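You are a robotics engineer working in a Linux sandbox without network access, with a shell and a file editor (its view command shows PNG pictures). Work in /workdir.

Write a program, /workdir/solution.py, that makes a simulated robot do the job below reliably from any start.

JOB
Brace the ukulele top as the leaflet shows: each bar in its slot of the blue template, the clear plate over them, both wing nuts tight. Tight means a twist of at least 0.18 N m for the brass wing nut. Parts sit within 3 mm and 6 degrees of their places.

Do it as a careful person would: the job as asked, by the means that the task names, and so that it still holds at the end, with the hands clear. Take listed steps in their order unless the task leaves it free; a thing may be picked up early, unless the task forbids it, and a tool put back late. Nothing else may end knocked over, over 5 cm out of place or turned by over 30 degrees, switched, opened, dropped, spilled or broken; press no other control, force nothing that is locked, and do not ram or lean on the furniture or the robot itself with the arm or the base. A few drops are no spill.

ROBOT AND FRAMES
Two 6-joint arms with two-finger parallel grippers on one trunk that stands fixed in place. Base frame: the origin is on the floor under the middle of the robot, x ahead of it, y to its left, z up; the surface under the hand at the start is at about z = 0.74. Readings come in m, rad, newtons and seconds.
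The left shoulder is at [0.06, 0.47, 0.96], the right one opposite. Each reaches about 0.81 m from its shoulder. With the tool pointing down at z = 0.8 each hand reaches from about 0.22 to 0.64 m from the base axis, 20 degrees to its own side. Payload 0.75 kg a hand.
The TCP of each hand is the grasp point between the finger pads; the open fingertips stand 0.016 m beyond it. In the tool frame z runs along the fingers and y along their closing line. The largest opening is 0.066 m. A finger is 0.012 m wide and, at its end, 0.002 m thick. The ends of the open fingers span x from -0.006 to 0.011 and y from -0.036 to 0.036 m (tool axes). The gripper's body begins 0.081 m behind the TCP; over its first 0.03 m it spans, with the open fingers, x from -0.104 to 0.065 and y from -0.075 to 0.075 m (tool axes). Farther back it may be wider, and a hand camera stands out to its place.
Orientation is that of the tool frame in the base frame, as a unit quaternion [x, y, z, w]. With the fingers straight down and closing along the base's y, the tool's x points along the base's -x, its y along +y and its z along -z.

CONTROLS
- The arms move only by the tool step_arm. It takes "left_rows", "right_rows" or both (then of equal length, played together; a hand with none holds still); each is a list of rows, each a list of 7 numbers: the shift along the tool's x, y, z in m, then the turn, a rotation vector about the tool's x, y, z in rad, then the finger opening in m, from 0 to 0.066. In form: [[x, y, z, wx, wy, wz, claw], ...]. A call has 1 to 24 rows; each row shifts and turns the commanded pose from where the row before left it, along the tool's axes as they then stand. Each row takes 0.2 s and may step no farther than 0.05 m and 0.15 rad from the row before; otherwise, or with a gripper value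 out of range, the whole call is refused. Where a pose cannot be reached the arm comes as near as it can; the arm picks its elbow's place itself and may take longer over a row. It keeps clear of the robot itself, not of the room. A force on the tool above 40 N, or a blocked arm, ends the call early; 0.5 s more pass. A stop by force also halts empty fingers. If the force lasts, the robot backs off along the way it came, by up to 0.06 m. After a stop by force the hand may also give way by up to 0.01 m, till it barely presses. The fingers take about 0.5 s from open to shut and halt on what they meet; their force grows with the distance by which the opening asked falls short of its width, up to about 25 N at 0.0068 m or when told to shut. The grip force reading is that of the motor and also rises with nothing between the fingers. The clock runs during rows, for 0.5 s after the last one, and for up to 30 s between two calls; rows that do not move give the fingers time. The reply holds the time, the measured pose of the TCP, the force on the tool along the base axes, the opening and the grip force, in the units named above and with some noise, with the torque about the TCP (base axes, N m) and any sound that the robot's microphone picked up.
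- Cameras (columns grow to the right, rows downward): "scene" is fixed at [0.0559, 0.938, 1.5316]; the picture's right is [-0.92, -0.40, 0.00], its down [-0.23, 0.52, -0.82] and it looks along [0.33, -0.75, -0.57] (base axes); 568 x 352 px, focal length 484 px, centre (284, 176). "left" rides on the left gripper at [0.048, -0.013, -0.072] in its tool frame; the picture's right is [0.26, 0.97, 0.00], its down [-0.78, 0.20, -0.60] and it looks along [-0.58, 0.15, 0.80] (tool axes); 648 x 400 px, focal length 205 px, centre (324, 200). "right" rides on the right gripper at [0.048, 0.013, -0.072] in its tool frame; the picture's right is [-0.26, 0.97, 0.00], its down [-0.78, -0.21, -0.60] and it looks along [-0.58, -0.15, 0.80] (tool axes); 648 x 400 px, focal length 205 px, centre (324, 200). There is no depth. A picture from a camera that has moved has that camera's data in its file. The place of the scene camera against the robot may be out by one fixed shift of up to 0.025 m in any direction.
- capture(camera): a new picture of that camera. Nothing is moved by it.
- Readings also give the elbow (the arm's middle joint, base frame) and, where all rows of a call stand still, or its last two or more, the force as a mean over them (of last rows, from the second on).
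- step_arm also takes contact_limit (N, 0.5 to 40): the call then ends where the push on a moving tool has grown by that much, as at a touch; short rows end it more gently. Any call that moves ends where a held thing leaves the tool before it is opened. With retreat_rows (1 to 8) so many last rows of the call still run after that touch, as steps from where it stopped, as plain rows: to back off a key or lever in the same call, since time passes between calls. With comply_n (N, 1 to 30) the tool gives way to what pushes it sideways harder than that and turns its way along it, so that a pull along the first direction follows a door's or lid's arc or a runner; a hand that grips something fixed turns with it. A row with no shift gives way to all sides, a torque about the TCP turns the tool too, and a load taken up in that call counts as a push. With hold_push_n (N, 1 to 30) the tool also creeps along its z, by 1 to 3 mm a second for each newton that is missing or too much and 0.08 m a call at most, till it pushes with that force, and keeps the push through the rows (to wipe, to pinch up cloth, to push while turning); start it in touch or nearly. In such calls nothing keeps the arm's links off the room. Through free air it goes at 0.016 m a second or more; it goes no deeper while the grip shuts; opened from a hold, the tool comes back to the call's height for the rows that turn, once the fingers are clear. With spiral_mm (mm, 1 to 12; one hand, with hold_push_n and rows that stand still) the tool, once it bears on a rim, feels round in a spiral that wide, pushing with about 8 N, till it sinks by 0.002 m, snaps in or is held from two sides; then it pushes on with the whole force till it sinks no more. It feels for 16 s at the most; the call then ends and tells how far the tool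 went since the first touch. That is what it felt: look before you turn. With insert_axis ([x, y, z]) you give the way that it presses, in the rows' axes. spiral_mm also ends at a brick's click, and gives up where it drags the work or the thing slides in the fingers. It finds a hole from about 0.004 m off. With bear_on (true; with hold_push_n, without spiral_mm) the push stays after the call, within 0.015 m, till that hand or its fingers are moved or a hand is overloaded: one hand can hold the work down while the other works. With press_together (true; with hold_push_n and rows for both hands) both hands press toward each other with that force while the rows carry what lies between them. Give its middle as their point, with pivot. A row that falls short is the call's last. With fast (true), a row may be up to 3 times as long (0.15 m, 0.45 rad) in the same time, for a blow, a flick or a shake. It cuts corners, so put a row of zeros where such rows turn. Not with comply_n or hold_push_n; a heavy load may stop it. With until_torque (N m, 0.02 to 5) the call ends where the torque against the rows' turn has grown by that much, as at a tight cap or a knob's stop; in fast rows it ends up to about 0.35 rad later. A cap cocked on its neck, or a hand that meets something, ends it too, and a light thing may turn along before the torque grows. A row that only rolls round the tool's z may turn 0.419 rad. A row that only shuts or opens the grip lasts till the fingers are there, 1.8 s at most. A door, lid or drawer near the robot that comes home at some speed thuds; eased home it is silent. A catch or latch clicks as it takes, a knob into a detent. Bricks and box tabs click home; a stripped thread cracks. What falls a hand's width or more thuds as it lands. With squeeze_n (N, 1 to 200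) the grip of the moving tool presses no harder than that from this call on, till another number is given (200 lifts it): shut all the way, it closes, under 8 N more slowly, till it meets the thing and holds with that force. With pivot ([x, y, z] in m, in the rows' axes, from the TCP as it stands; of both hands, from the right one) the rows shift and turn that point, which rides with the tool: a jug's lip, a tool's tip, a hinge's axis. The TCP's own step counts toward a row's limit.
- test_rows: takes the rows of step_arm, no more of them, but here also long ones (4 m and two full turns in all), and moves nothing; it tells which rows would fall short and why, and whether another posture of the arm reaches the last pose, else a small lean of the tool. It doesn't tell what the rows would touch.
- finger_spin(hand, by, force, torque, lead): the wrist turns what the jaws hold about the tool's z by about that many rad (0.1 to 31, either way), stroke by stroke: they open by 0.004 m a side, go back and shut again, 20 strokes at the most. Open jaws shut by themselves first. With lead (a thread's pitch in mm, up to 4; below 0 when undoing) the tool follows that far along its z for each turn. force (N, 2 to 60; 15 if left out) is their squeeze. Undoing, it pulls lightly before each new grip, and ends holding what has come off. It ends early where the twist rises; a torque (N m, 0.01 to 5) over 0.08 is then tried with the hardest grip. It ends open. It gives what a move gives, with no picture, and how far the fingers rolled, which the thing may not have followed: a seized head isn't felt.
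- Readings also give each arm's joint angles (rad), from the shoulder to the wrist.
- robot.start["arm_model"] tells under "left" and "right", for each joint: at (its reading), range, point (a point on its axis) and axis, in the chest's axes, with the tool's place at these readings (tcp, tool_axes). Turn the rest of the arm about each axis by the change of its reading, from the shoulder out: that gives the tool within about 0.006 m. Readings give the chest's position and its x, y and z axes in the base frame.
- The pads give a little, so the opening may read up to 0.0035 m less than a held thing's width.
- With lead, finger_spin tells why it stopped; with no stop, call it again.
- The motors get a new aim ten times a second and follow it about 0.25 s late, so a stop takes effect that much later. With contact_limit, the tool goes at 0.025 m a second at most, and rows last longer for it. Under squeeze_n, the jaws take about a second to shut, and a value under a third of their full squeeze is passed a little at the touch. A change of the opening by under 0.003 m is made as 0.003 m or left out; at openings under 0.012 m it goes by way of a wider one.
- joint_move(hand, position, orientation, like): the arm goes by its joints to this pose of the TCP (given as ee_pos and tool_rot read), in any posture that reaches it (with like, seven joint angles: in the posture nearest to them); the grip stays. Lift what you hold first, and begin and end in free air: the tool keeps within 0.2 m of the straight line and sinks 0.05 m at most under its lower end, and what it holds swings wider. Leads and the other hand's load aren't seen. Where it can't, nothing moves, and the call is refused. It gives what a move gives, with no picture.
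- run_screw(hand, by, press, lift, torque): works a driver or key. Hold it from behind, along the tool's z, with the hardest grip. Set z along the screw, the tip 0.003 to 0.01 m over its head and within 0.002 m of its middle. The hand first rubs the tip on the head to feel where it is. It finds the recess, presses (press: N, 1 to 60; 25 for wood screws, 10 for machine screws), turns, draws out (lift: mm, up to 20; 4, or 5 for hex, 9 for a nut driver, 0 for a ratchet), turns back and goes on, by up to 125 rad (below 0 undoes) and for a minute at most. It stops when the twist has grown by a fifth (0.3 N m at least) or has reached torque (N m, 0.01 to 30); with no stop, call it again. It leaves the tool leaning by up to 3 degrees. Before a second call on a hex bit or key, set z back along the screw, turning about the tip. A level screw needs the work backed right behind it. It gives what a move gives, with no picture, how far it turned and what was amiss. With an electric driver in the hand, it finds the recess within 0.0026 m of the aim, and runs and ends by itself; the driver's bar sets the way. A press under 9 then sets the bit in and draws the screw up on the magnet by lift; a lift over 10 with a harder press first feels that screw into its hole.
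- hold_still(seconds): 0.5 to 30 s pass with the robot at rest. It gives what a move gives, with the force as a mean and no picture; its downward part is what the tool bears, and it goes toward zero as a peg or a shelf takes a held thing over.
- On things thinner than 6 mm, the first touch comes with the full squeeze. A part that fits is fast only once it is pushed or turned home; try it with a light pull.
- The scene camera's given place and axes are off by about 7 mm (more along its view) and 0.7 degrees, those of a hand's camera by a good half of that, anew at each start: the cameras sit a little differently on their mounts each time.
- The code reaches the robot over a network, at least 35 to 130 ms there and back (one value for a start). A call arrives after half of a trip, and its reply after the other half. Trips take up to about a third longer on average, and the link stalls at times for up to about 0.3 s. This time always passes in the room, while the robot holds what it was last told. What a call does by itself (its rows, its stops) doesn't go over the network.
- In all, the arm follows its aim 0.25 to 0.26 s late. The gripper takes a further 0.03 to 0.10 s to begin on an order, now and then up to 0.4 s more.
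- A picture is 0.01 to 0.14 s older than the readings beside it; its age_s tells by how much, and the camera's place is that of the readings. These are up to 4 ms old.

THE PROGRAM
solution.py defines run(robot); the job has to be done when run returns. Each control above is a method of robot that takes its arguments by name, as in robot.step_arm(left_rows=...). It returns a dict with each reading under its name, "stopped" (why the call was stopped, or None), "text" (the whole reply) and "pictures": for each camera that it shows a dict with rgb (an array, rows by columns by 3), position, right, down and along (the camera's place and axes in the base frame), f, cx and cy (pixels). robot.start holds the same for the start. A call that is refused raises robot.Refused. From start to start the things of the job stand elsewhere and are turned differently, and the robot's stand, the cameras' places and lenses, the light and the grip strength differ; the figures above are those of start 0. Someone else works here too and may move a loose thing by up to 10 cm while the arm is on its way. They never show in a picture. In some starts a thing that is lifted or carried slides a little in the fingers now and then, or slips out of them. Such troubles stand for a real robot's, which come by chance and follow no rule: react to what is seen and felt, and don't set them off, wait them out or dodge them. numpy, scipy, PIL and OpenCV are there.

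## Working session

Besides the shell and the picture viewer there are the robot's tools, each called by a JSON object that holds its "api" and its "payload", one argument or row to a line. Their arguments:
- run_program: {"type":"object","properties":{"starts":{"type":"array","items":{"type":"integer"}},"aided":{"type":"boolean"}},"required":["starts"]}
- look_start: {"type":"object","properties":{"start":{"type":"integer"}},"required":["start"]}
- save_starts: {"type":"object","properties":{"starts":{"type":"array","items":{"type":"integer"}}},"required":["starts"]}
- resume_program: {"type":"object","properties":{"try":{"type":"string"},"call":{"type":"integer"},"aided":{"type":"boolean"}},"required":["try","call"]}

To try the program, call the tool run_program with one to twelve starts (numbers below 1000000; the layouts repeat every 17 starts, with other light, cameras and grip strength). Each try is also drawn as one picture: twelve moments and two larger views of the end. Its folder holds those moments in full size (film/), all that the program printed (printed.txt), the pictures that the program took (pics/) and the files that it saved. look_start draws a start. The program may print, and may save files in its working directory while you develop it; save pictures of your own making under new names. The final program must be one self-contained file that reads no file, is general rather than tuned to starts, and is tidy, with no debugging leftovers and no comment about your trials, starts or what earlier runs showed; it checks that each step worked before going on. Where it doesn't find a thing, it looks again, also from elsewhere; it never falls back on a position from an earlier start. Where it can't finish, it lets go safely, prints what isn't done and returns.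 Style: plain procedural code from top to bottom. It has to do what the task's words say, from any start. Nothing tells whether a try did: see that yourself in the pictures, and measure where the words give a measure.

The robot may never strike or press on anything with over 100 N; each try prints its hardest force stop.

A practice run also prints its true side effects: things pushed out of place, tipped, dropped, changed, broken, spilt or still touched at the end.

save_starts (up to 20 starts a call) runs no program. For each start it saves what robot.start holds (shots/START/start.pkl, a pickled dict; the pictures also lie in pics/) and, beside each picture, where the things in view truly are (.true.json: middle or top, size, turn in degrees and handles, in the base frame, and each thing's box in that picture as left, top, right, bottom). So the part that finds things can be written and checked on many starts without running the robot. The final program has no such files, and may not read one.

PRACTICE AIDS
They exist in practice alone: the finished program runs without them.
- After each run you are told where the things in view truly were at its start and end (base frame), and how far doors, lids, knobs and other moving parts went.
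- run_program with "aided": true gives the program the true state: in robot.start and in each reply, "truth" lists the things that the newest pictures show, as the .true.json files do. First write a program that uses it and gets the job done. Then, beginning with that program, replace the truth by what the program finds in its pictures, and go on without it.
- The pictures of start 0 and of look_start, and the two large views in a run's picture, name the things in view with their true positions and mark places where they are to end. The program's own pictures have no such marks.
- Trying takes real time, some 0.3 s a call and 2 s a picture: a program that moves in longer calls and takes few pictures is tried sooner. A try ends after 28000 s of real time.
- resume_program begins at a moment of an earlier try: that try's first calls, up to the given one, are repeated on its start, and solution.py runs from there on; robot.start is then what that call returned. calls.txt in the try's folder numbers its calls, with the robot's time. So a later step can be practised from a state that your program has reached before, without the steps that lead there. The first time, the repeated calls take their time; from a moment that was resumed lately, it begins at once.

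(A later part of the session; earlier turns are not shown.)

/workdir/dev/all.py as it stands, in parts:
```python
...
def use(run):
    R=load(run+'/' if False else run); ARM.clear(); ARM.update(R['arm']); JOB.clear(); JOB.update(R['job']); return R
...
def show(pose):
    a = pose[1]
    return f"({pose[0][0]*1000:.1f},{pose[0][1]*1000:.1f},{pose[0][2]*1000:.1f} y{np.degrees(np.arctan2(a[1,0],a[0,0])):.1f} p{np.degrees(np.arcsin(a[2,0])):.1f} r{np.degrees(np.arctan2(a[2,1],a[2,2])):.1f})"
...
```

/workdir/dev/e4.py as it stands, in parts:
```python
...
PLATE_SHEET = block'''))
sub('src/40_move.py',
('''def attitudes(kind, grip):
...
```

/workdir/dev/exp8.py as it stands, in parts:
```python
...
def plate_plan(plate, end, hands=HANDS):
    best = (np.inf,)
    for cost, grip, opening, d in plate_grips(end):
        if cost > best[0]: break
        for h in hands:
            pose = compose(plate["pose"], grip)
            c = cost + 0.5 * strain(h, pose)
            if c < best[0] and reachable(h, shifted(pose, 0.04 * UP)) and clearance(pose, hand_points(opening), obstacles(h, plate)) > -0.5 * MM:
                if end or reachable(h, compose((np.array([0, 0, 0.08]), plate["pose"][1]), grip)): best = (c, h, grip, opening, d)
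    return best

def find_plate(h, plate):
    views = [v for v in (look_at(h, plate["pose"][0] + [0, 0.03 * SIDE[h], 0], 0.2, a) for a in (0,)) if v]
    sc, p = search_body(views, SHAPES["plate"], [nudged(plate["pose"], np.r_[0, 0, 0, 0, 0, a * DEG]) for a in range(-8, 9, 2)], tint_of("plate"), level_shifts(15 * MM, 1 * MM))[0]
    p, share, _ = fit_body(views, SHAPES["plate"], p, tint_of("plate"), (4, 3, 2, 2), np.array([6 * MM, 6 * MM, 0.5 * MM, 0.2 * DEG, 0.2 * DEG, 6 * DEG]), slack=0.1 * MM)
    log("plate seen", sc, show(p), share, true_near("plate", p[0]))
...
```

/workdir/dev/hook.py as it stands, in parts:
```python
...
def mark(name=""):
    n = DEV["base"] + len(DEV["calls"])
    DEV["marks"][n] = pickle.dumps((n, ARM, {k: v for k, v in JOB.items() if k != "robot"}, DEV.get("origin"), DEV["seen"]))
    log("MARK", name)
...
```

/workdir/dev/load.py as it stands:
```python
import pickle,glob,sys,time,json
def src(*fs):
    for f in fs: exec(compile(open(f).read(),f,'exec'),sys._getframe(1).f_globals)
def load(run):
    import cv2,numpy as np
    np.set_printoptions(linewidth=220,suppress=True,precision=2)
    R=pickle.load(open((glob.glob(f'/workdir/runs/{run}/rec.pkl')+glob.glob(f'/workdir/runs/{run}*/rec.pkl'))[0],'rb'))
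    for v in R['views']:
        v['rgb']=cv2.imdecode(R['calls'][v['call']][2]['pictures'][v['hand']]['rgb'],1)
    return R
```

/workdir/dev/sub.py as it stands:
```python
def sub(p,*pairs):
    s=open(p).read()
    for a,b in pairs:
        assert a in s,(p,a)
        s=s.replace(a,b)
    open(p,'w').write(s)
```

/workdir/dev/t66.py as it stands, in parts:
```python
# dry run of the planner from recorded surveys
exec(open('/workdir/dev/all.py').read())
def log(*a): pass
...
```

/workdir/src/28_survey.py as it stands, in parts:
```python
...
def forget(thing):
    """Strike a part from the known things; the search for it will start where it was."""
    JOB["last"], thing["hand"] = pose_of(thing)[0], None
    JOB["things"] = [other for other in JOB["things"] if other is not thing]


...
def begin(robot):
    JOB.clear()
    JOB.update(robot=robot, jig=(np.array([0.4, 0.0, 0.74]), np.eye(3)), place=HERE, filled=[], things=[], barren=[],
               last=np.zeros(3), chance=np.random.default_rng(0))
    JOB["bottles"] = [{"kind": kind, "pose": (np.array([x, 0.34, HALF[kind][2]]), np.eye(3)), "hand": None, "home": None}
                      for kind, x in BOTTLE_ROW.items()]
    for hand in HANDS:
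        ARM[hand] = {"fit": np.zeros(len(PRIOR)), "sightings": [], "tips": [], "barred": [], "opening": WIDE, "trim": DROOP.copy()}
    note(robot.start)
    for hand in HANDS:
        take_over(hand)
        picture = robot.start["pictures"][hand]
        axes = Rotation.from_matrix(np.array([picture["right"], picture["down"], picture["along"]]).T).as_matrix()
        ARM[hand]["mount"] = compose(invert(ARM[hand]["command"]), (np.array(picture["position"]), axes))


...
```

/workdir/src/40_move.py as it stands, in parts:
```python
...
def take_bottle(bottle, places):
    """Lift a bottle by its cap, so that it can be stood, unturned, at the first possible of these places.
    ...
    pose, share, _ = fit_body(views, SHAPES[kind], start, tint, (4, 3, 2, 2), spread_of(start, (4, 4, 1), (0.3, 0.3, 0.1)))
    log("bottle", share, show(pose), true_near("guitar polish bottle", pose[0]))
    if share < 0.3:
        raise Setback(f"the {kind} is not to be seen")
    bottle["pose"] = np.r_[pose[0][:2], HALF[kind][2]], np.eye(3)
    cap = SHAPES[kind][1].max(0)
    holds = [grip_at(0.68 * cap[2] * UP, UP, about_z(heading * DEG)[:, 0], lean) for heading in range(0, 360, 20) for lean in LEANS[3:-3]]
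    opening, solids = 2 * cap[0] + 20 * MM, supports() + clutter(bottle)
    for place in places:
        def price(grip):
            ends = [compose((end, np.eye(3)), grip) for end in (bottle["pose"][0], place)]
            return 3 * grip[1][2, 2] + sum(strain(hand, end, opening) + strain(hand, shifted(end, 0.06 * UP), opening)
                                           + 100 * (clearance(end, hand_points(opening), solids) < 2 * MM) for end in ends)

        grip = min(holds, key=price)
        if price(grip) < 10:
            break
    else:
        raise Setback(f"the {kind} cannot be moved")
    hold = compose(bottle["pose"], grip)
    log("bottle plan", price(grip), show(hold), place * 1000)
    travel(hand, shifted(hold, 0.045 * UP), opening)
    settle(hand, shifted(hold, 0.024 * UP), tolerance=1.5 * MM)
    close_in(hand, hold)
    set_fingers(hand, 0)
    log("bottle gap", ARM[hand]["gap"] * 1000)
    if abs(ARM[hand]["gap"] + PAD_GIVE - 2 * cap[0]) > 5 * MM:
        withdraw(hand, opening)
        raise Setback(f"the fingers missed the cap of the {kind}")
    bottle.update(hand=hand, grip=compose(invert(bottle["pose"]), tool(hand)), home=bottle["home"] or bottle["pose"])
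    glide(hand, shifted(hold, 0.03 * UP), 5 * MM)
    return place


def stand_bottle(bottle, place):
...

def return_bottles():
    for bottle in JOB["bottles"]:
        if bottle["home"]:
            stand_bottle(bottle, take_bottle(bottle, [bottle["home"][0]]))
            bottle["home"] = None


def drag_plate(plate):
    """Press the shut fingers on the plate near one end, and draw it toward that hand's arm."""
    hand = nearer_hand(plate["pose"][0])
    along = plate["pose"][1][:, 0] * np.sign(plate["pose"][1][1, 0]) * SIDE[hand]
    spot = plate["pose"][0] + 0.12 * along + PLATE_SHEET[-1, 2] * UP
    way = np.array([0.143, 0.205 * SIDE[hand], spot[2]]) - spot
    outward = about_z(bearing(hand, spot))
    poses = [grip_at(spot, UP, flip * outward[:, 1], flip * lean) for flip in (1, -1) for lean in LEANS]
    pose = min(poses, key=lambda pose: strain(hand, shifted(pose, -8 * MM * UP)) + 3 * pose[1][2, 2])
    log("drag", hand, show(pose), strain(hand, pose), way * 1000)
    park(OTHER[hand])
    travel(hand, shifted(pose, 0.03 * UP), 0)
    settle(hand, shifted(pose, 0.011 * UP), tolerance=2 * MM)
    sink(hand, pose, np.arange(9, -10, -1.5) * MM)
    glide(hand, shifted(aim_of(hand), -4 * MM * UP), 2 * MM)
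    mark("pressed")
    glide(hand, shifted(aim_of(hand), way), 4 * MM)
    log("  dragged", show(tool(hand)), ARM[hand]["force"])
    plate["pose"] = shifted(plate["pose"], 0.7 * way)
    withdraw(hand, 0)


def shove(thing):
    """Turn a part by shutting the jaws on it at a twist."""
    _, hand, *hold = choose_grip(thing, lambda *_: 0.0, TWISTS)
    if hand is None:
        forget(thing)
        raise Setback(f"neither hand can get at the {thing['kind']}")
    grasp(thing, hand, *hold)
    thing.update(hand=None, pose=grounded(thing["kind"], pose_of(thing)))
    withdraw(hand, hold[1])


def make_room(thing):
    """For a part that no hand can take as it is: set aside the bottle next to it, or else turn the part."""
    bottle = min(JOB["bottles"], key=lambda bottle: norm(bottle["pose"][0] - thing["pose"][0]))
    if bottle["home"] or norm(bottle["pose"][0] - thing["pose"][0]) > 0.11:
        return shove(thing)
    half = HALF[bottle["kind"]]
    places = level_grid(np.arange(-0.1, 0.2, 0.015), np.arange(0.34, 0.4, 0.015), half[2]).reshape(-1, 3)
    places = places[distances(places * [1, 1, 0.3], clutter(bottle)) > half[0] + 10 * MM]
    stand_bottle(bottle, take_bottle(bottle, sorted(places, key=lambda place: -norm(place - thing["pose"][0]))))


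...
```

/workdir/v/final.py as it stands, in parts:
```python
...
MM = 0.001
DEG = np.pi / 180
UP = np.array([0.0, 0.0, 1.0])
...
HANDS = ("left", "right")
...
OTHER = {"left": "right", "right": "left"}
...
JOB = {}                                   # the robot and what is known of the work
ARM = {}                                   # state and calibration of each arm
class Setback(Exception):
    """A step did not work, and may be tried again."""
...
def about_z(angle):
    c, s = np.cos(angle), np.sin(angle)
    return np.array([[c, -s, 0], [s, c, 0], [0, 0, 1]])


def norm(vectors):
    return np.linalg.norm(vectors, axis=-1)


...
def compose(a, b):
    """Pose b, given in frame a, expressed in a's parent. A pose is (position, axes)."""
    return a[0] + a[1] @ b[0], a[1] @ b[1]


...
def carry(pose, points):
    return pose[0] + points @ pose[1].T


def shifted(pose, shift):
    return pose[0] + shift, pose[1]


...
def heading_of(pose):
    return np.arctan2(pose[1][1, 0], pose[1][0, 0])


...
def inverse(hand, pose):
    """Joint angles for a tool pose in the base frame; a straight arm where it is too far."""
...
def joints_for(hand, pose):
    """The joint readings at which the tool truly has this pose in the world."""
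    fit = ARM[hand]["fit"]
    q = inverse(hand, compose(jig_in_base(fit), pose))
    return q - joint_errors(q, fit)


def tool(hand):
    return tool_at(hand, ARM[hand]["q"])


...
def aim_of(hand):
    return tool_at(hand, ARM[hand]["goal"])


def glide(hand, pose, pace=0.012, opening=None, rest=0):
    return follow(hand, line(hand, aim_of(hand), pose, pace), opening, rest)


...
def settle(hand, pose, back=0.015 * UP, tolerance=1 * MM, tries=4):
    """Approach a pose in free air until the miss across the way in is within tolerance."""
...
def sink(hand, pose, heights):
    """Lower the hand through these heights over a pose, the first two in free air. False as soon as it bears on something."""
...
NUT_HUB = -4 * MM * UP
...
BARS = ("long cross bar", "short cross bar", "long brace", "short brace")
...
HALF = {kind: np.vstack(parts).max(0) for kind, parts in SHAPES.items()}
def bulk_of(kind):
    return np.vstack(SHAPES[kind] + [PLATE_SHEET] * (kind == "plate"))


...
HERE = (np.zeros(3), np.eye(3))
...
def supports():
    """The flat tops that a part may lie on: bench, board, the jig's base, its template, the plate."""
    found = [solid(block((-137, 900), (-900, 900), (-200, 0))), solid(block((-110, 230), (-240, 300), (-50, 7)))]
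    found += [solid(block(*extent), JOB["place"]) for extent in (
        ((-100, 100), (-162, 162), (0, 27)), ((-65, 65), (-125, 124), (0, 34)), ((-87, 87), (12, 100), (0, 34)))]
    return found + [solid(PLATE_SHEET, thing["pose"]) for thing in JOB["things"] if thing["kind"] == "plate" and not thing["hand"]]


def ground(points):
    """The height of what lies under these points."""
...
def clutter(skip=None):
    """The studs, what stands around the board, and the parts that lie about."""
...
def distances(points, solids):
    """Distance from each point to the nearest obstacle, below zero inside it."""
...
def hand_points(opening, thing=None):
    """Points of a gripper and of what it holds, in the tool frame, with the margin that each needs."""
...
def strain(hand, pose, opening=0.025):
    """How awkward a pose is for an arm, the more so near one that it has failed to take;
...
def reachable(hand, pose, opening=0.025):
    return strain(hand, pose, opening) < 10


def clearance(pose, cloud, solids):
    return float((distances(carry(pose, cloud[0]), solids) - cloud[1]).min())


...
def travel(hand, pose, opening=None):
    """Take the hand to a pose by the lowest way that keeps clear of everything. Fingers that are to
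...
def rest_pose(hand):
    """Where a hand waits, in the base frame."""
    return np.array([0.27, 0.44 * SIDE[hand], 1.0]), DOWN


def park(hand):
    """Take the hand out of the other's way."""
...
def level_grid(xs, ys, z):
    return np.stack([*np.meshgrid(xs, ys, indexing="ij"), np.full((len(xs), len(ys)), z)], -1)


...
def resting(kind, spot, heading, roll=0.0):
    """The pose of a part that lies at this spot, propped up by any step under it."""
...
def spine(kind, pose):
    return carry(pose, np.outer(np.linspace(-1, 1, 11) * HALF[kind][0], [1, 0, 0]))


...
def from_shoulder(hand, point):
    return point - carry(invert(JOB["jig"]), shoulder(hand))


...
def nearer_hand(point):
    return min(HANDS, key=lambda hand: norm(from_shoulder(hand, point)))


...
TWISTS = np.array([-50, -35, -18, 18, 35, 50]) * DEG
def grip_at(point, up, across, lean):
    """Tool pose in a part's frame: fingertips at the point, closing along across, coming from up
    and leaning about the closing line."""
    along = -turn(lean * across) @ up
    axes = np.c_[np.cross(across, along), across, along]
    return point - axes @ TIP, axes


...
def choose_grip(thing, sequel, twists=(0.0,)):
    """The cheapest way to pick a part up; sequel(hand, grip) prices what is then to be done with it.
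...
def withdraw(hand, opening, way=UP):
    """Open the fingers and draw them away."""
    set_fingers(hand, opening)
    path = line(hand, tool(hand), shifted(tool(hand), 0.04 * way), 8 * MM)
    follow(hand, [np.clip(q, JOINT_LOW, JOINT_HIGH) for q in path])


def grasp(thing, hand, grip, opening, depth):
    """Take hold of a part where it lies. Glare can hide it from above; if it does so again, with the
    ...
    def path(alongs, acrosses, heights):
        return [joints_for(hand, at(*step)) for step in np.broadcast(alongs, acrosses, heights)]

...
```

View /workdir/runs/031_start104/film.png

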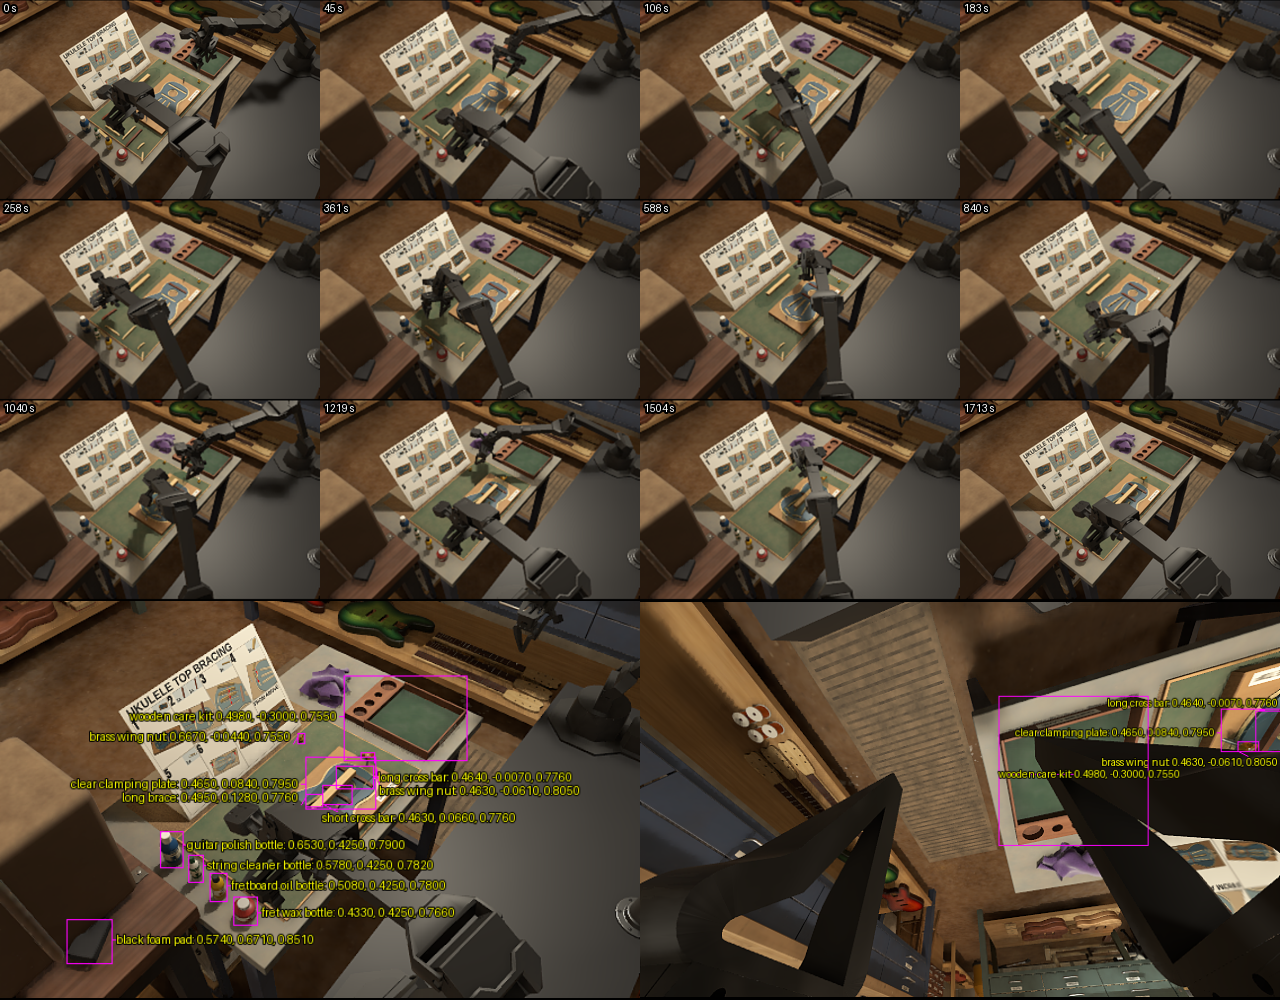

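View /workdir/runs/031_start108/film.png

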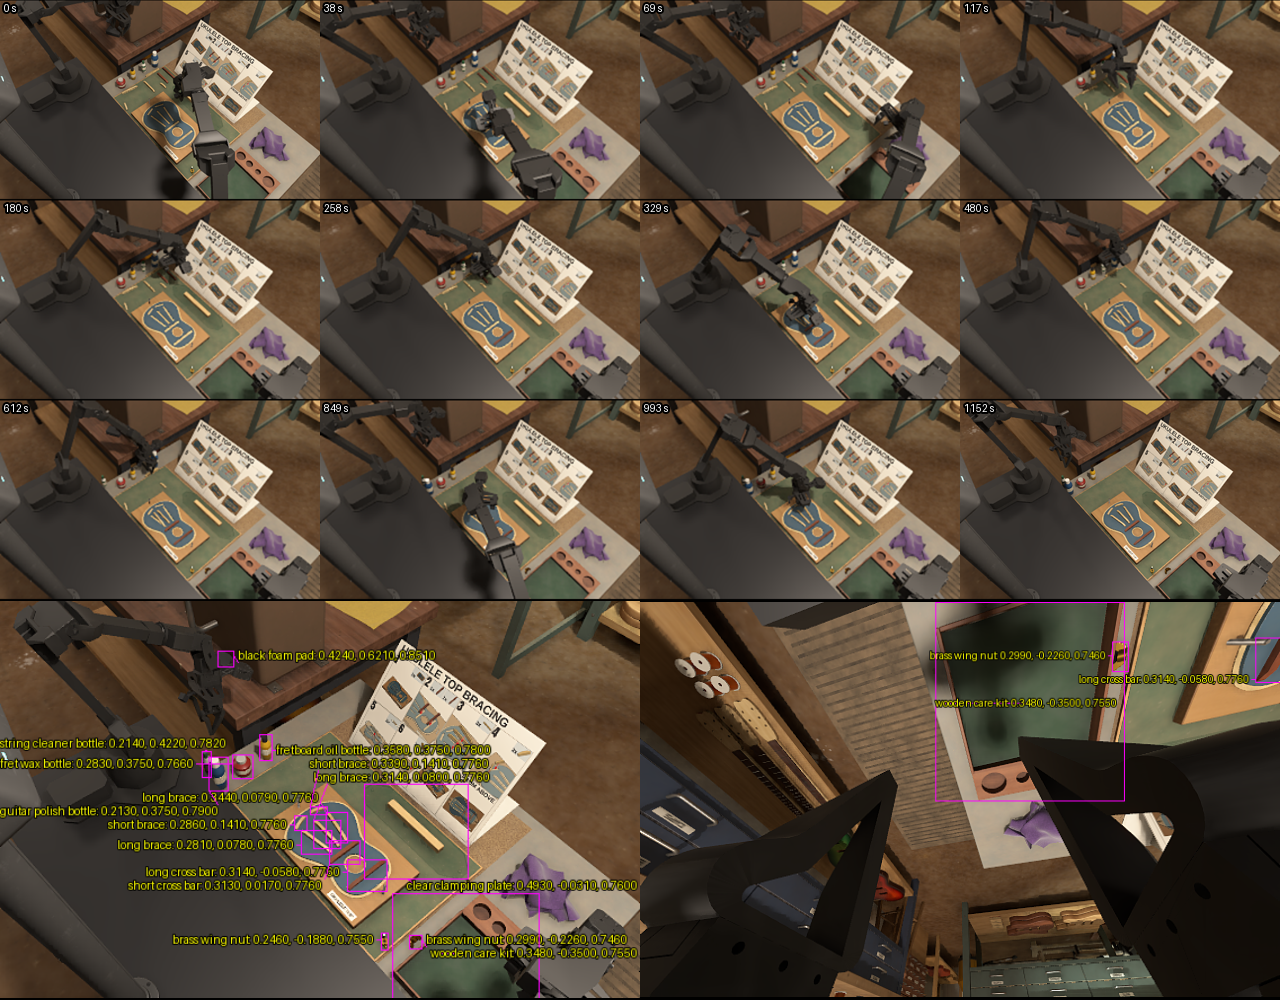

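```bash
cd /workdir; grep -c "neither hand" runs/02[4-9]*/printed.txt runs/03*/printed.txt | grep -v ":0"; cat runs/03[01]*/printed.txt runs/029*/printed.txt | sed 's/^[^:]*: //' | cut -c1-70 | sort | uniq -c | sort -rn; ls runs | tail -40; cat dev/full.py; cat dev/sub.py; cat dev/mont.py
```

```text
runs/031_start104/printed.txt:10
     17 the top is braced and both wing nuts are tight.
     13 the cleaner bottle cannot be moved
     12 there is no place to put the long cross bar down
     10 neither hand can get at the wing nut
      4 the fingers missed the long brace
      3 the long brace is not where it was seen
      2 the wing nut had slackened
      2 the wing nut does not go over the stud
      2 the short cross bar does not show between the fingers
      2 the short brace is not where it was seen
      2 the long cross bar did not drop into its slot
      2 the long brace does not show between the fingers
      2 the long brace did not drop into its slot
      1 the wing nut is not where it was seen
      1 the wing nut is not tight yet
      1 the short cross bar is not where it was seen
      1 the left arm stopped: stopped in row 7 (left hand): the held thing lef
      1 the left arm stopped: stopped in row 22 (left hand): the held thing le
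      1 the left arm stopped: stopped in row 1 (left hand): the held thing lef
      1 the hands cannot meet to turn the long cross bar upright
      1 long cross bar in slot 1; short cross bar in slot 2; long brace in slo
      1 left wing nut on its stud; right wing nut run down; left wing nut tigh
      1 bottles back in place; check of the bars; clear plate; right wing nut 
021_start62
022_start62
023_start67
024_start54
025_start72
025_start78
026_start68
026_start69
026_start70
026_start71
026_start74
026_start75
026_start76
026_start77
026_start79
026_start80
026_start83
026_start84
027_start76
028_start76
029_start74
029_start76
029_start79
029_start85
029_start88
029_start96
030_start85
030_start93
031_start100
031_start101
031_start102
031_start103
031_start104
031_start105
031_start106
031_start107
031_start108
031_start109
031_start110
031_start111


def run(robot):
    if not resumed(robot): begin(robot); skip = 0
    else: skip = 1 + len(JOB["filled"])
    steps = [("ready", get_ready)]
    steps += [(f"slot {number}", seat_bar, number) for number, slot in enumerate(SLOTS)]
    steps += [("bottles", return_bottles), ("check", check_bars), ("plate", lay_plate)]
    steps += [("right nut on", nut_on, "right"), ("left nut on", nut_on, "left"), ("right snug", snug_nut, "right"), ("left tight", tighten_nut, "left"), ("right tight", tighten_nut, "right"), ("confirm", confirm_nuts)]
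    if any(t["done"] and t["kind"] == "plate" for t in JOB["things"]): skip = 11
    for step in steps[skip:]:
        log("STEP", step[0])
        if not persist(*step, tries=6):
            print("FAILED", step[0])
            break
    persist("away", let_go, tries=2)
def sub(p,*pairs):
    s=open(p).read()
    for a,b in pairs:
        assert a in s,(p,a)
        s=s.replace(a,b)
    open(p,'w').write(s)
exec(open('/workdir/dev/load.py').read())
import cv2, numpy as np
def montage(imgs, cols, path, labels=None):
    h=max(i.shape[0] for i in imgs); w=max(i.shape[1] for i in imgs)
    rows=(len(imgs)+cols-1)//cols
    M=np.zeros((rows*h,cols*w,3),np.uint8)
    for k,i in enumerate(imgs):
        i=np.clip(i,0,255).astype(np.uint8).copy()
        if labels: cv2.putText(i,str(labels[k]),(4,14),0,0.45,(255,255,0),1)
        M[k//cols*h:k//cols*h+i.shape[0],k%cols*w:k%cols*w+i.shape[1]]=i
    cv2.imwrite(path,M[...,::-1])
```

View /workdir/runs/031_start100/film.png

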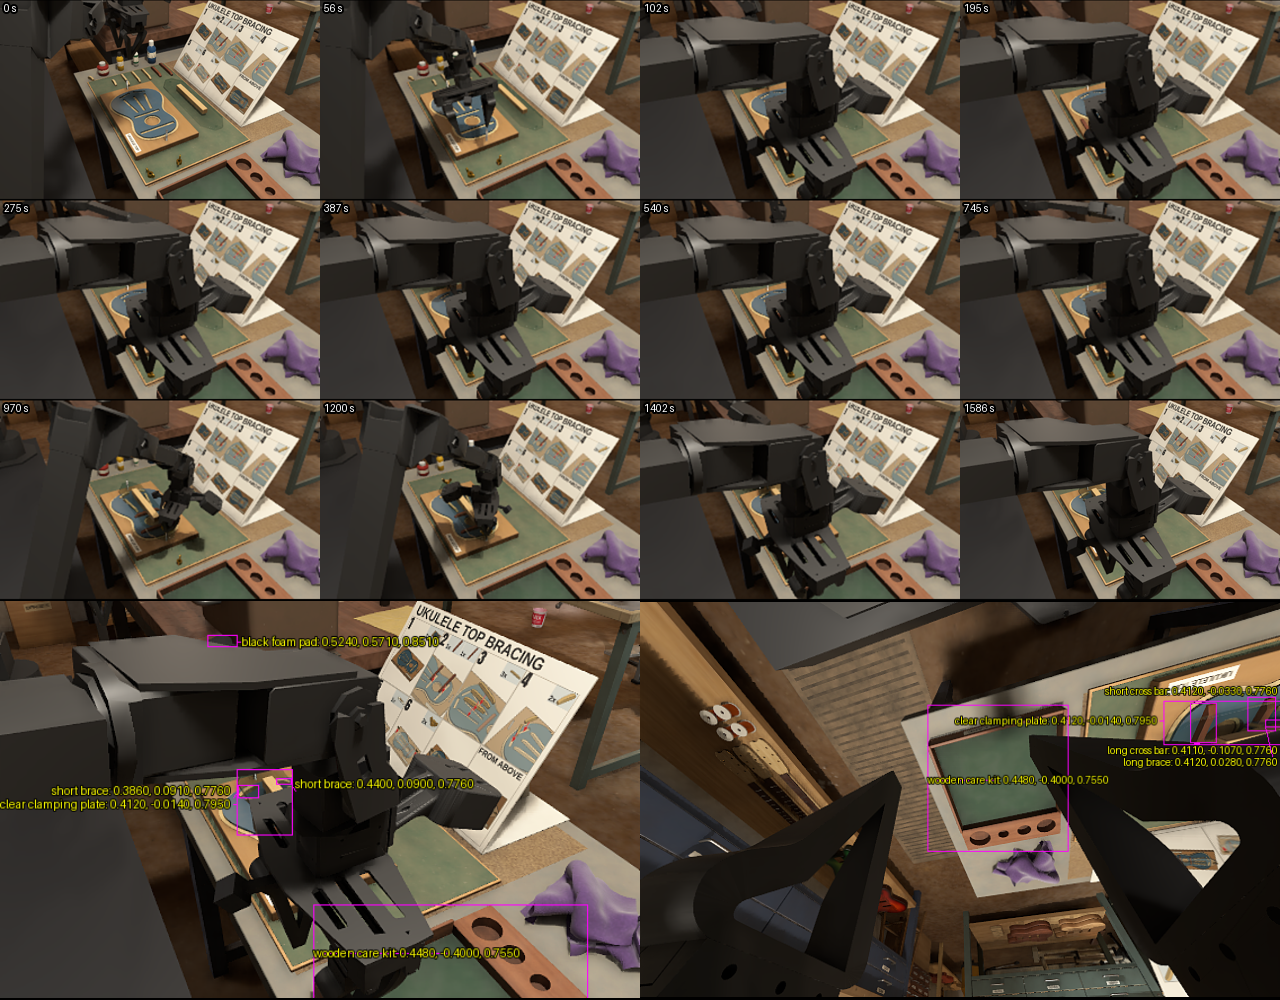

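```bash
cd /workdir; python3 - <<'P'
import glob,cv2,numpy as np
ims=[]
for s in (100,102):
    fs=sorted(glob.glob(f'runs/031_start{s}/pics/*.png'))[-4:]
    print(fs)
    ims.append(np.hstack([cv2.resize(cv2.imread(f),(486,300)) for f in fs]))
cv2.imwrite('v/last.png',np.vstack(ims))
P
cat > dev/t70.py <<'P'
# dead ends after a part is moved
exec(open('/workdir/dev/all.py').read())
def log(*a): pass
rng=np.random.default_rng(int(sys.argv[1])); N=int(sys.argv[2])
for run in sys.argv[3:]:
    R=use(run); t0=time.time()
    v=next(v for v in R['views'] if len(v['things'])>=9)
    for b in JOB['bottles']: b.update(hand=None)
    for h in HANDS: ARM[h]['barred']=[]; ARM[h]['gap']=0.009; ARM[h]['q']=inverse(h,rest_pose(h))
    bad=[];n=0
    while n<N:
        JOB.update(things=[dict(t) for t in v['things']],place=HERE,filled=[],barren=[])
        th=JOB['things'][rng.integers(len(JOB['things']))]; kind=th['kind']
        if kind=='plate': continue
        order=[k for k in BARS]+['plate','wing nut']
        JOB['things']=[t for t in JOB['things'] if order.index(t['kind'])>=order.index(kind)]
        a=rng.uniform(0,2*np.pi); p=th['pose'][0]+rng.uniform(0.04,0.1)*np.array([np.cos(a),np.sin(a),0])
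        roll=np.arctan2(th['pose'][1][2,1],th['pose'][1][2,2])
        pose=resting(kind,p,heading_of(th['pose'])+rng.uniform(-.6,.6),roll)
        sp=spine(kind,pose)
        if abs(pose[1][2,0])>1e-6 or ground(sp).max()>0.01 or sp[:,0].min()<-0.13 or distances(sp,clutter(th)+supports()[2:]).min()<(10 if kind=='wing nut' else 6)*MM: continue
        th['pose']=pose; n+=1
        if choose_grip(th,lambda *_:0.0)[1] is None:
            b=min(norm(b['pose'][0]-pose[0]) for b in JOB['bottles'])
            sh=choose_grip(th,lambda *_:0.0,TWISTS)[1] is not None
            h=nearer_hand(pose[0])
            bad.append(f"   {kind} {show(pose)} reach {norm(from_shoulder(h,pose[0])[:2]):.3f} bottle {b:.2f} shove {sh}")
    print(run,int(run.split('start')[1])%17,'%.0fs'%(time.time()-t0),len(bad),'of',N); print('\n'.join(bad),flush=True)
P
(timeout 550 python3 dev/t70.py 1 60 026_start70 026_start68 026_start69 026_start71 026_start74 026_start75 > v/t70a.txt 2>&1 &
timeout 550 python3 dev/t70.py 2 60 026_start76 026_start77 026_start79 026_start80 026_start83 026_start84 > v/t70b.txt 2>&1; wait); cat v/t70a.txt v/t70b.txt
```

```text
['runs/031_start100/pics/883_right.png', 'runs/031_start100/pics/887_right.png', 'runs/031_start100/pics/905_right.png', 'runs/031_start100/pics/907_right.png']
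['runs/031_start102/pics/841_right.png', 'runs/031_start102/pics/844_right.png', 'runs/031_start102/pics/866_right.png', 'runs/031_start102/pics/868_right.png']
026_start70 2 398s 10 of 60
   long brace (82.0,373.7,3.5 y-161.2 p0.0 r90.0) reach 0.471 bottle 0.06 shove False
   long brace (101.6,378.2,3.5 y149.2 p0.0 r90.0) reach 0.490 bottle 0.06 shove False
   wing nut (263.3,-226.0,8.5 y87.5 p0.0 r0.0) reach 0.742 bottle 0.57 shove False
   long brace (88.0,395.9,3.5 y172.4 p0.0 r90.0) reach 0.477 bottle 0.07 shove False
   long brace (75.8,369.5,6.5 y2.5 p0.0 r0.0) reach 0.464 bottle 0.05 shove True
   long brace (81.4,379.2,3.5 y159.9 p0.0 r90.0) reach 0.470 bottle 0.06 shove False
   long brace (79.9,379.8,3.5 y166.9 p0.0 r90.0) reach 0.468 bottle 0.06 shove False
   wing nut (175.3,-135.0,15.5 y87.5 p0.0 r0.0) reach 0.714 bottle 0.48 shove False
   long brace (70.2,380.3,3.5 y-168.0 p0.0 r90.0) reach 0.459 bottle 0.06 shove False
   wing nut (245.7,-267.6,8.5 y109.2 p0.0 r0.0) reach 0.709 bottle 0.61 shove False
026_start76 8 307s 0 of 60

026_start77 9 183s 2 of 60
   wing nut (212.7,-279.3,6.4 y17.3 p0.0 r125.0) reach 0.651 bottle 0.62 shove False
   wing nut (248.2,-282.5,6.4 y-6.0 p0.0 r125.0) reach 0.682 bottle 0.63 shove False
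```

View /workdir/v/last.png

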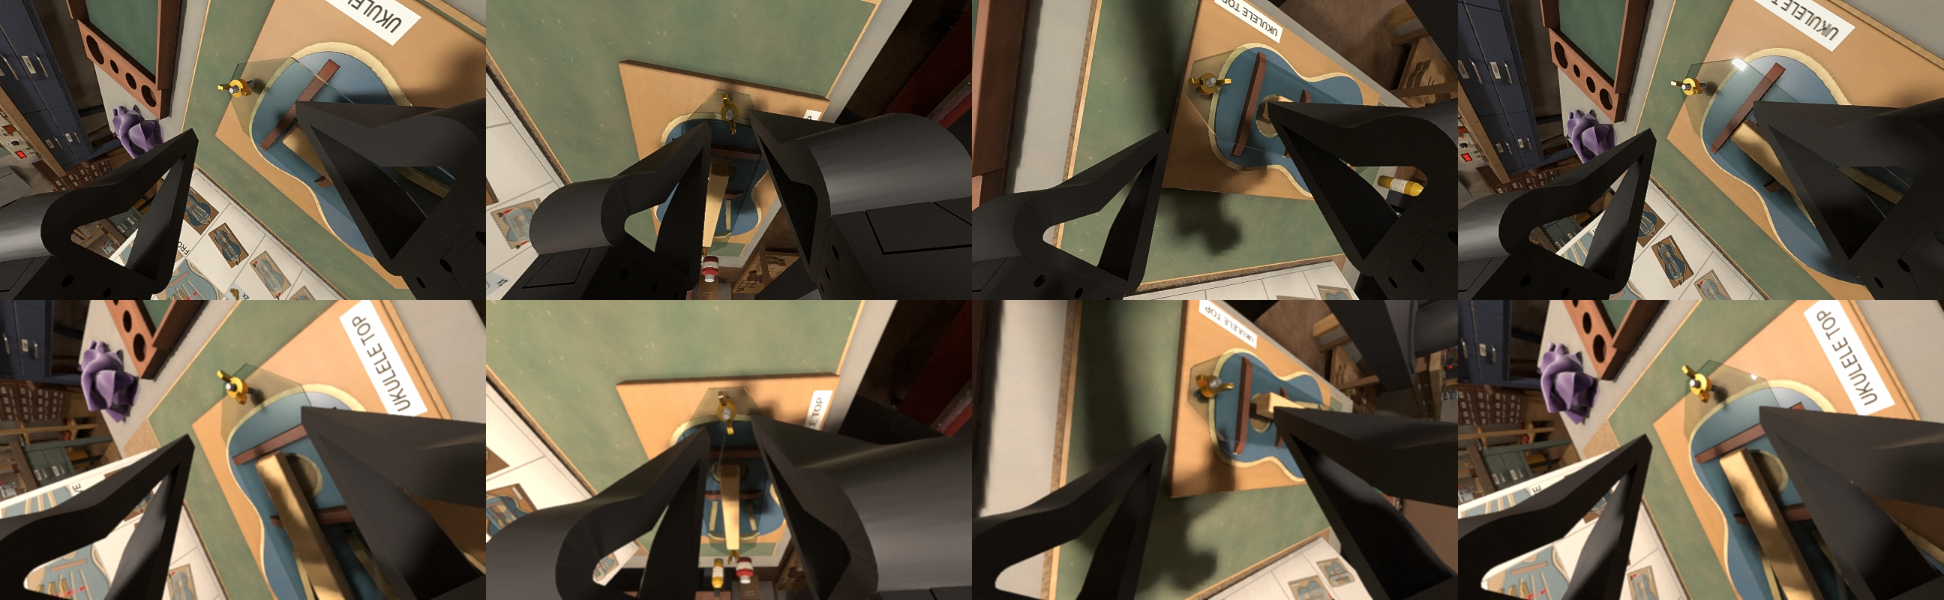

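```bash
cd /workdir; python3 - <<'P'
exec(open('dev/sub.py').read())
s=open('src/40_move.py').read()
a=s.index('    for place in places:\n        def price(grip):'); b=s.index('    hold = compose(bottle["pose"], grip)')
s=s[:a]+'''    best = (np.inf,)
    for place, grip in product(places, holds):
        if best[0] < 10 and grip is holds[0]:
            break
        ends = [compose((end, np.eye(3)), grip) for end in (bottle["pose"][0], place)]
        price = 3 * grip[1][2, 2] + sum(strain(hand, shifted(end, rise * UP), opening) for end in ends for rise in (0, 0.06))
        if price < best[0]:
            room = min(clearance(end, hand_points(opening), solids) for end in ends)
            price += np.interp(room, [-2 * MM, 2 * MM, 4 * MM], [60, 12, 0], left=np.inf)
            best = min(best, (price, place, grip), key=lambda option: option[0])
    if best[0] == np.inf:
        raise Setback(f"the {kind} cannot be moved")
    _, place, grip = best
'''+s[b:]
open('src/40_move.py','w').write(s)
sub('src/40_move.py',
('log("bottle plan", price(grip),','log("bottle plan", best[0],'),
('''tool(hand)), home=bottle["home"] or bottle["pose"])''','''tool(hand)))'''),
('''def return_bottles():
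    for bottle in JOB["bottles"]:
        if bottle["home"]:
            stand_bottle(bottle, take_bottle(bottle, [bottle["home"][0]]))
            bottle["home"] = None
''','''def set_aside(bottle, spot):
    """Stand a bottle as far from this spot as the row of bottles allows."""
    half = HALF[bottle["kind"]]
    places = level_grid(np.arange(-0.1, 0.2, 0.015), np.arange(0.34, 0.4, 0.015), half[2]).reshape(-1, 3)
    places = places[distances(places * [1, 1, 0.3], clutter(bottle)) > half[0] + 10 * MM]
    place = take_bottle(bottle, sorted(places, key=lambda place: -norm(place - spot)))
    JOB["aside"].append((bottle, bottle["pose"][0]))
    stand_bottle(bottle, place)


def return_bottles():
    """Put the bottles back, the last one first, as it may stand in the way of the others."""
    while JOB["aside"]:
        bottle, home = JOB["aside"][-1]
        stand_bottle(bottle, take_bottle(bottle, [home]))
        JOB["aside"].pop()


def drag(thing, hand, pose, way):
    """Press the shut fingers on a part, in this pose, and draw it this way."""
    log("drag", hand, show(pose), strain(hand, pose), way * 1000)
    park(OTHER[hand])
    travel(hand, shifted(pose, 0.03 * UP), 0)
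    settle(hand, shifted(pose, 0.011 * UP), tolerance=2 * MM)
    sink(hand, pose, np.arange(9, -10, -1.5) * MM)
    glide(hand, shifted(aim_of(hand), -4 * MM * UP), 2 * MM)
    mark("pressed")
    glide(hand, shifted(aim_of(hand), way), 4 * MM)
    log("  dragged", show(tool(hand)), ARM[hand]["force"])
    thing["pose"] = shifted(thing["pose"], 0.7 * way)
    withdraw(hand, 0)
'''),
('''    """Press the shut fingers on the plate near one end, and draw it toward that hand's arm."""''','''    """Drag the plate by one end toward the nearer arm."""'''),
('''    pose = min(poses, key=lambda pose: strain(hand, shifted(pose, -8 * MM * UP)) + 3 * pose[1][2, 2])
    log("drag", hand, show(pose), strain(hand, pose), way * 1000)
    park(OTHER[hand])
    travel(hand, shifted(pose, 0.03 * UP), 0)
    settle(hand, shifted(pose, 0.011 * UP), tolerance=2 * MM)
    sink(hand, pose, np.arange(9, -10, -1.5) * MM)
    glide(hand, shifted(aim_of(hand), -4 * MM * UP), 2 * MM)
    mark("pressed")
    glide(hand, shifted(aim_of(hand), way), 4 * MM)
    log("  dragged", show(tool(hand)), ARM[hand]["force"])
    plate["pose"] = shifted(plate["pose"], 0.7 * way)
    withdraw(hand, 0)
''','''    drag(plate, hand, min(poses, key=lambda pose: strain(hand, shifted(pose, -8 * MM * UP)) + 3 * pose[1][2, 2]), way)


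def choose_drag(thing, hand):
    """How to drag a part over free ground toward more room and an easier reach: the hand's pose,
    with the lower edge of its fingertips on the part, and the way. None if it cannot be done."""
    kind, pose = thing["kind"], thing["pose"]
    points, solids, cloud = spine(kind, pose), supports() + clutter(thing), hand_points(0)
    spot = carry(pose, NUT_HUB) + 5 * MM * UP if kind == "wing nut" else pose[0] + (bulk_of(kind) @ pose[1][2]).max() * UP
    poses = [grip_at(spot, UP, about_z(heading * DEG)[:, 0], lean * DEG) for heading in range(0, 360, 15) for lean in range(-55, 56, 5)]
    poses = [shifted(at, 5 * MM * np.clip(20 * at[1][2, 0], -1, 1) * at[1][:, 0]) for at in poses]
    poses = sorted([at for at in poses if reachable(hand, shifted(at, -4 * MM * UP))], key=lambda at: strain(hand, at) + 3 * at[1][2, 2])
    ways = [length * about_z(angle * DEG)[:, 0] for length in (0.025, 0.05) for angle in range(0, 360, 15)]
    ways.sort(key=lambda way: abs(norm(from_shoulder(hand, spot + way)) - 0.55) - distances(points + way + 0.02 * UP, solids).min())
    for way in ways:
        swept = np.vstack([points + share * way for share in (0.2, 0.4, 0.6, 0.8, 1, 1.2)])
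        if swept[:, 0].min() > -0.125 and np.ptp(ground(swept)) < MM and distances(swept + 3 * MM * UP, solids).min() > 6 * MM:
            for at in poses:
                stops = [shifted(at, shift) for shift in (0.03 * UP, 0 * way, 0.5 * way, way)]
                if all(reachable(hand, stop) and clearance(stop, cloud, solids) > 0 for stop in stops):
                    return at, way
    return None
'''),
('''def shove(thing):
    """Turn a part by shutting the jaws on it at a twist."""
    _, hand, *hold = choose_grip(thing, lambda *_: 0.0, TWISTS)
    if hand is None:
        forget(thing)
        raise Setback(f"neither hand can get at the {thing['kind']}")
    grasp(thing, hand, *hold)
''','''def shove(thing):
    """Turn a part by shutting the jaws on it at a twist; where they have no room even for that, drag it out."""
    _, hand, *hold = choose_grip(thing, lambda *_: 0.0, TWISTS)
    if hand is None:
        hand = nearer_hand(thing["pose"][0])
        plan = choose_drag(thing, hand)
        if plan is None:
            forget(thing)
            raise Setback(f"neither hand can get at the {thing['kind']}")
        return drag(thing, hand, *plan)
    grasp(thing, hand, *hold)
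'''),
('''set aside the bottle next to it, or else turn the part."""''','''set aside the bottle next to it, or else shift the part."""'''),
('''    if bottle["home"] or norm(bottle["pose"][0] - thing["pose"][0]) > 0.11:
        return shove(thing)
    half = HALF[bottle["kind"]]
    places = level_grid(np.arange(-0.1, 0.2, 0.015), np.arange(0.34, 0.4, 0.015), half[2]).reshape(-1, 3)
    places = places[distances(places * [1, 1, 0.3], clutter(bottle)) > half[0] + 10 * MM]
    stand_bottle(bottle, take_bottle(bottle, sorted(places, key=lambda place: -norm(place - thing["pose"][0]))))
''','''    if any(bottle is other for other, _ in JOB["aside"]) or norm(bottle["pose"][0] - thing["pose"][0]) > 0.11:
        shove(thing)
    else:
        set_aside(bottle, thing["pose"][0])
'''))
sub('src/28_survey.py',('things=[], barren=[],\n','things=[], barren=[], aside=[],\n'),(', "hand": None, "home": None}',', "hand": None}'))
P
cat > dev/t71.py <<'P'
exec(open('/workdir/dev/all.py').read())
def log(*a): pass
cases={'026_start70':[('wing nut',204,-129,h,r) for h,r in ((0,0),(45,0),(88,0),(130,0),(30,125),(200,125))]+[('wing nut',263,-226,87,0),('wing nut',175,-135,87,0),('wing nut',245.7,-267.6,109,0),('long brace',82,373.7,-161,90),('long brace',215,100,120,0)],
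 '026_start77':[('wing nut',212.7,-279.3,17,125),('wing nut',248,-282,-6,125)]}
for run,cs in cases.items():
    R=use(run)
    for b in JOB['bottles']: b.update(hand=None)
    for h in HANDS: ARM[h]['barred']=[]
    for kind,x,y,h,r in cs:
        th=dict(kind=kind,hand=None,tries=0,done=False); JOB.update(things=[],place=HERE)
        th['pose']=resting(kind,np.array([x,y,0])*MM,h*DEG,r*DEG); JOB['things']=[th]
        hand=nearer_hand(th['pose'][0]); t0=time.time()
        g=choose_grip(th,lambda *_:0.0)[0]; t1=time.time()
        p=choose_drag(th,hand); t2=time.time()
        print(kind,x,y,h,r,'reach %.3f'%norm(from_shoulder(hand,th['pose'][0])[:2]),'grip %.1f'%g,p and (round(np.degrees(np.arccos(-p[0][1][2,2]))),np.round(p[1]*1000),np.round(joints_for(hand,p[0]),2)),'%.0fs %.0fs'%(t1-t0,t2-t1),end=' ')
        if p: th['pose']=shifted(th['pose'],0.8*p[1]); print('after %.1f'%choose_grip(th,lambda *_:0.0)[0],end='')
        print(flush=True)
P
python3 dev/t71.py
```

```text
wing nut 204 -129 0 0 reach 0.741 grip inf None 0s 0s 
wing nut 204 -129 45 0 reach 0.741 grip inf None 0s 0s 
wing nut 204 -129 88 0 reach 0.741 grip inf None 0s 0s 
wing nut 204 -129 130 0 reach 0.741 grip inf None 0s 0s 
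wing nut 204 -129 30 125 reach 0.741 grip inf None 0s 0s 
wing nut 204 -129 200 125 reach 0.741 grip inf None 0s 0s 
wing nut 263 -226 87 0 reach 0.742 grip inf None 0s 0s 
wing nut 175 -135 87 0 reach 0.714 grip inf (40, array([-43., -25.,   0.]), array([ 0.64,  0.22,  0.55, -0.11,  0.54,  0.21])) 0s 0s after 3.8
wing nut 245.7 -267.6 109 0 reach 0.709 grip inf None 0s 1s 
long brace 82 373.7 -161 90 reach 0.471 grip inf None 5s 12s 
long brace 215 100 120 0 reach 0.667 grip 1.9 (35, array([-43.,  25.,   0.]), array([-0.41,  0.33,  0.73, -0.11,  0.57,  0.2 ])) 1s 0s after 1.5
wing nut 212.7 -279.3 17 125 reach 0.651 grip inf (45, array([-12.,  22.,   0.]), array([ 0.57,  0.21,  0.59, -0.78,  0.84,  1.35])) 0s 0s after 5.6
wing nut 248 -282 -6 125 reach 0.682 grip inf None 0s 1s 
```

```bash
cd /workdir; cat > dev/t72.py <<'P'
exec(open('/workdir/dev/all.py').read())
import os
for d in sorted(glob.glob('/workdir/runs/0[12][0-9]_*')+glob.glob('/workdir/runs/030_*')):
    run=os.path.basename(d)
    if int(run[:3])<18 or not os.path.exists(d+'/log.txt'): continue
    L=open(d+'/log.txt').read().splitlines()
    for i,l in enumerate(L):
        if 'SETBACK' in l and 'not where it was seen' in l:
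            prev=[x for x in L[:i] if ' study ' in x][-1]; nxt=[x for x in L[i:] if ' study ' in x][:1]
            print(run,prev.split('study')[1][:110],'->',nxt and nxt[0].split('study')[1][:60])
P
python3 dev/t72.py
```

```text
020_start55  short cross bar (269.0,289.4,3.6 y124.7 p-0.5 r89.1) -0.028 (332,338,4 y123 T90) ->  long brace (70.0,237.8,13.0 y89.9 p-0.1 r-5.0) 0.887 (70,23
020_start55  long brace (49.7,209.1,16.2 y49.8 p-6.0 r-56.7) 0.39 (52,207,10 y57 T90) ->  long brace (-101.7,293.4,11.6 y110.1 p-0.0 r-1.7) 0.862 (-1
020_start55  short cross bar (45.9,242.9,9.9 y90.3 p-0.1 r92.9) 0.362 (332,338,4 y123 T90) ->  plate (177.8,-2.6,24.8 y89.8 p0.2 r1.3) 0.907 (177,-2,20 y-
020_start58  long cross bar (222.5,241.8,17.7 y90.7 p-4.0 r-34.5) 0.006 (137,222,13 y-85 T0) ->  long cross bar (138.6,221.6,14.1 y95.1 p-0.6 r-1.5) 0.859 (
020_start65  long brace (7.3,220.0,15.6 y81.7 p2.5 r-5.3) 0.0 (2,217,13 y-89 T0) ->  long brace (70.7,238.3,12.9 y90.1 p0.1 r-0.6) 0.953 (70,238
020_start67  plate (2.6,-6.3,71.5 y88.7 p-5.7 r0.7) 0.43 (3,-24,69 y-91 T6) ->  wing nut (-79.2,-234.9,15.8 y107.4 p-0.1 r-0.2) 0.844 (-79,
021_start62  plate (160.7,-63.5,26.4 y87.7 p0.6 r0.3) 0.491 (162,-46,20 y-93 T0) ->  plate (162.0,-45.9,24.9 y87.2 p-0.2 r1.2) 0.89 (162,-46,20 
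025_start78  short brace (-90.5,261.8,8.1 y28.6 p0.1 r-79.7) -0.204 (-67,287,13 y-22 T0) ->  short brace (-67.1,286.9,13.1 y158.4 p0.1 r-0.7) 0.902 (-67
026_start68  short cross bar (160.0,237.4,13.3 y90.7 p2.0 r-1.9) -0.032 (134,222,13 y-91 T0) ->  short cross bar (134.8,221.4,13.1 y89.1 p0.0 r-2.1) 0.927 (
026_start75  short cross bar (-23.6,237.2,12.4 y162.9 p-0.1 r0.3) 0.034 (-51,246,13 y162 T0) ->  short cross bar (-51.2,246.0,12.5 y162.4 p0.2 r-0.1) 0.855 
026_start84  long brace (106.8,234.8,12.6 y112.5 p3.3 r-79.7) -0.163 (93,261,13 y-92 T0) ->  long brace (93.1,261.1,13.5 y88.5 p-0.1 r-1.7) 0.872 (93,26
029_start74  short cross bar (177.7,221.2,15.9 y91.3 p1.5 r-144.2) 0.344 (180,216,13 y-90 T0) ->  short cross bar (180.5,215.7,12.4 y90.1 p-0.1 r-0.4) 0.93 (
029_start76  short brace (65.4,302.0,7.9 y180.0 p-0.2 r1.9) 0.285 (-79,289,13 y-163 T0) ->  short brace (-78.1,289.1,12.5 y16.6 p-0.2 r0.4) 0.675 (-79,
029_start96  long brace (87.3,254.0,15.8 y103.1 p1.2 r35.4) 0.226 (96,253,13 y-91 T0) ->  long brace (32.1,261.3,13.4 y96.3 p0.0 r-0.9) 0.941 (32,261
030_start93  short brace (43.3,297.6,16.4 y-180.0 p-0.2 r-11.1) 0.213 (-75,290,13 y-163 T0) ->  short brace (-74.1,290.2,13.2 y16.7 p0.2 r0.4) 0.786 (-75,2
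```

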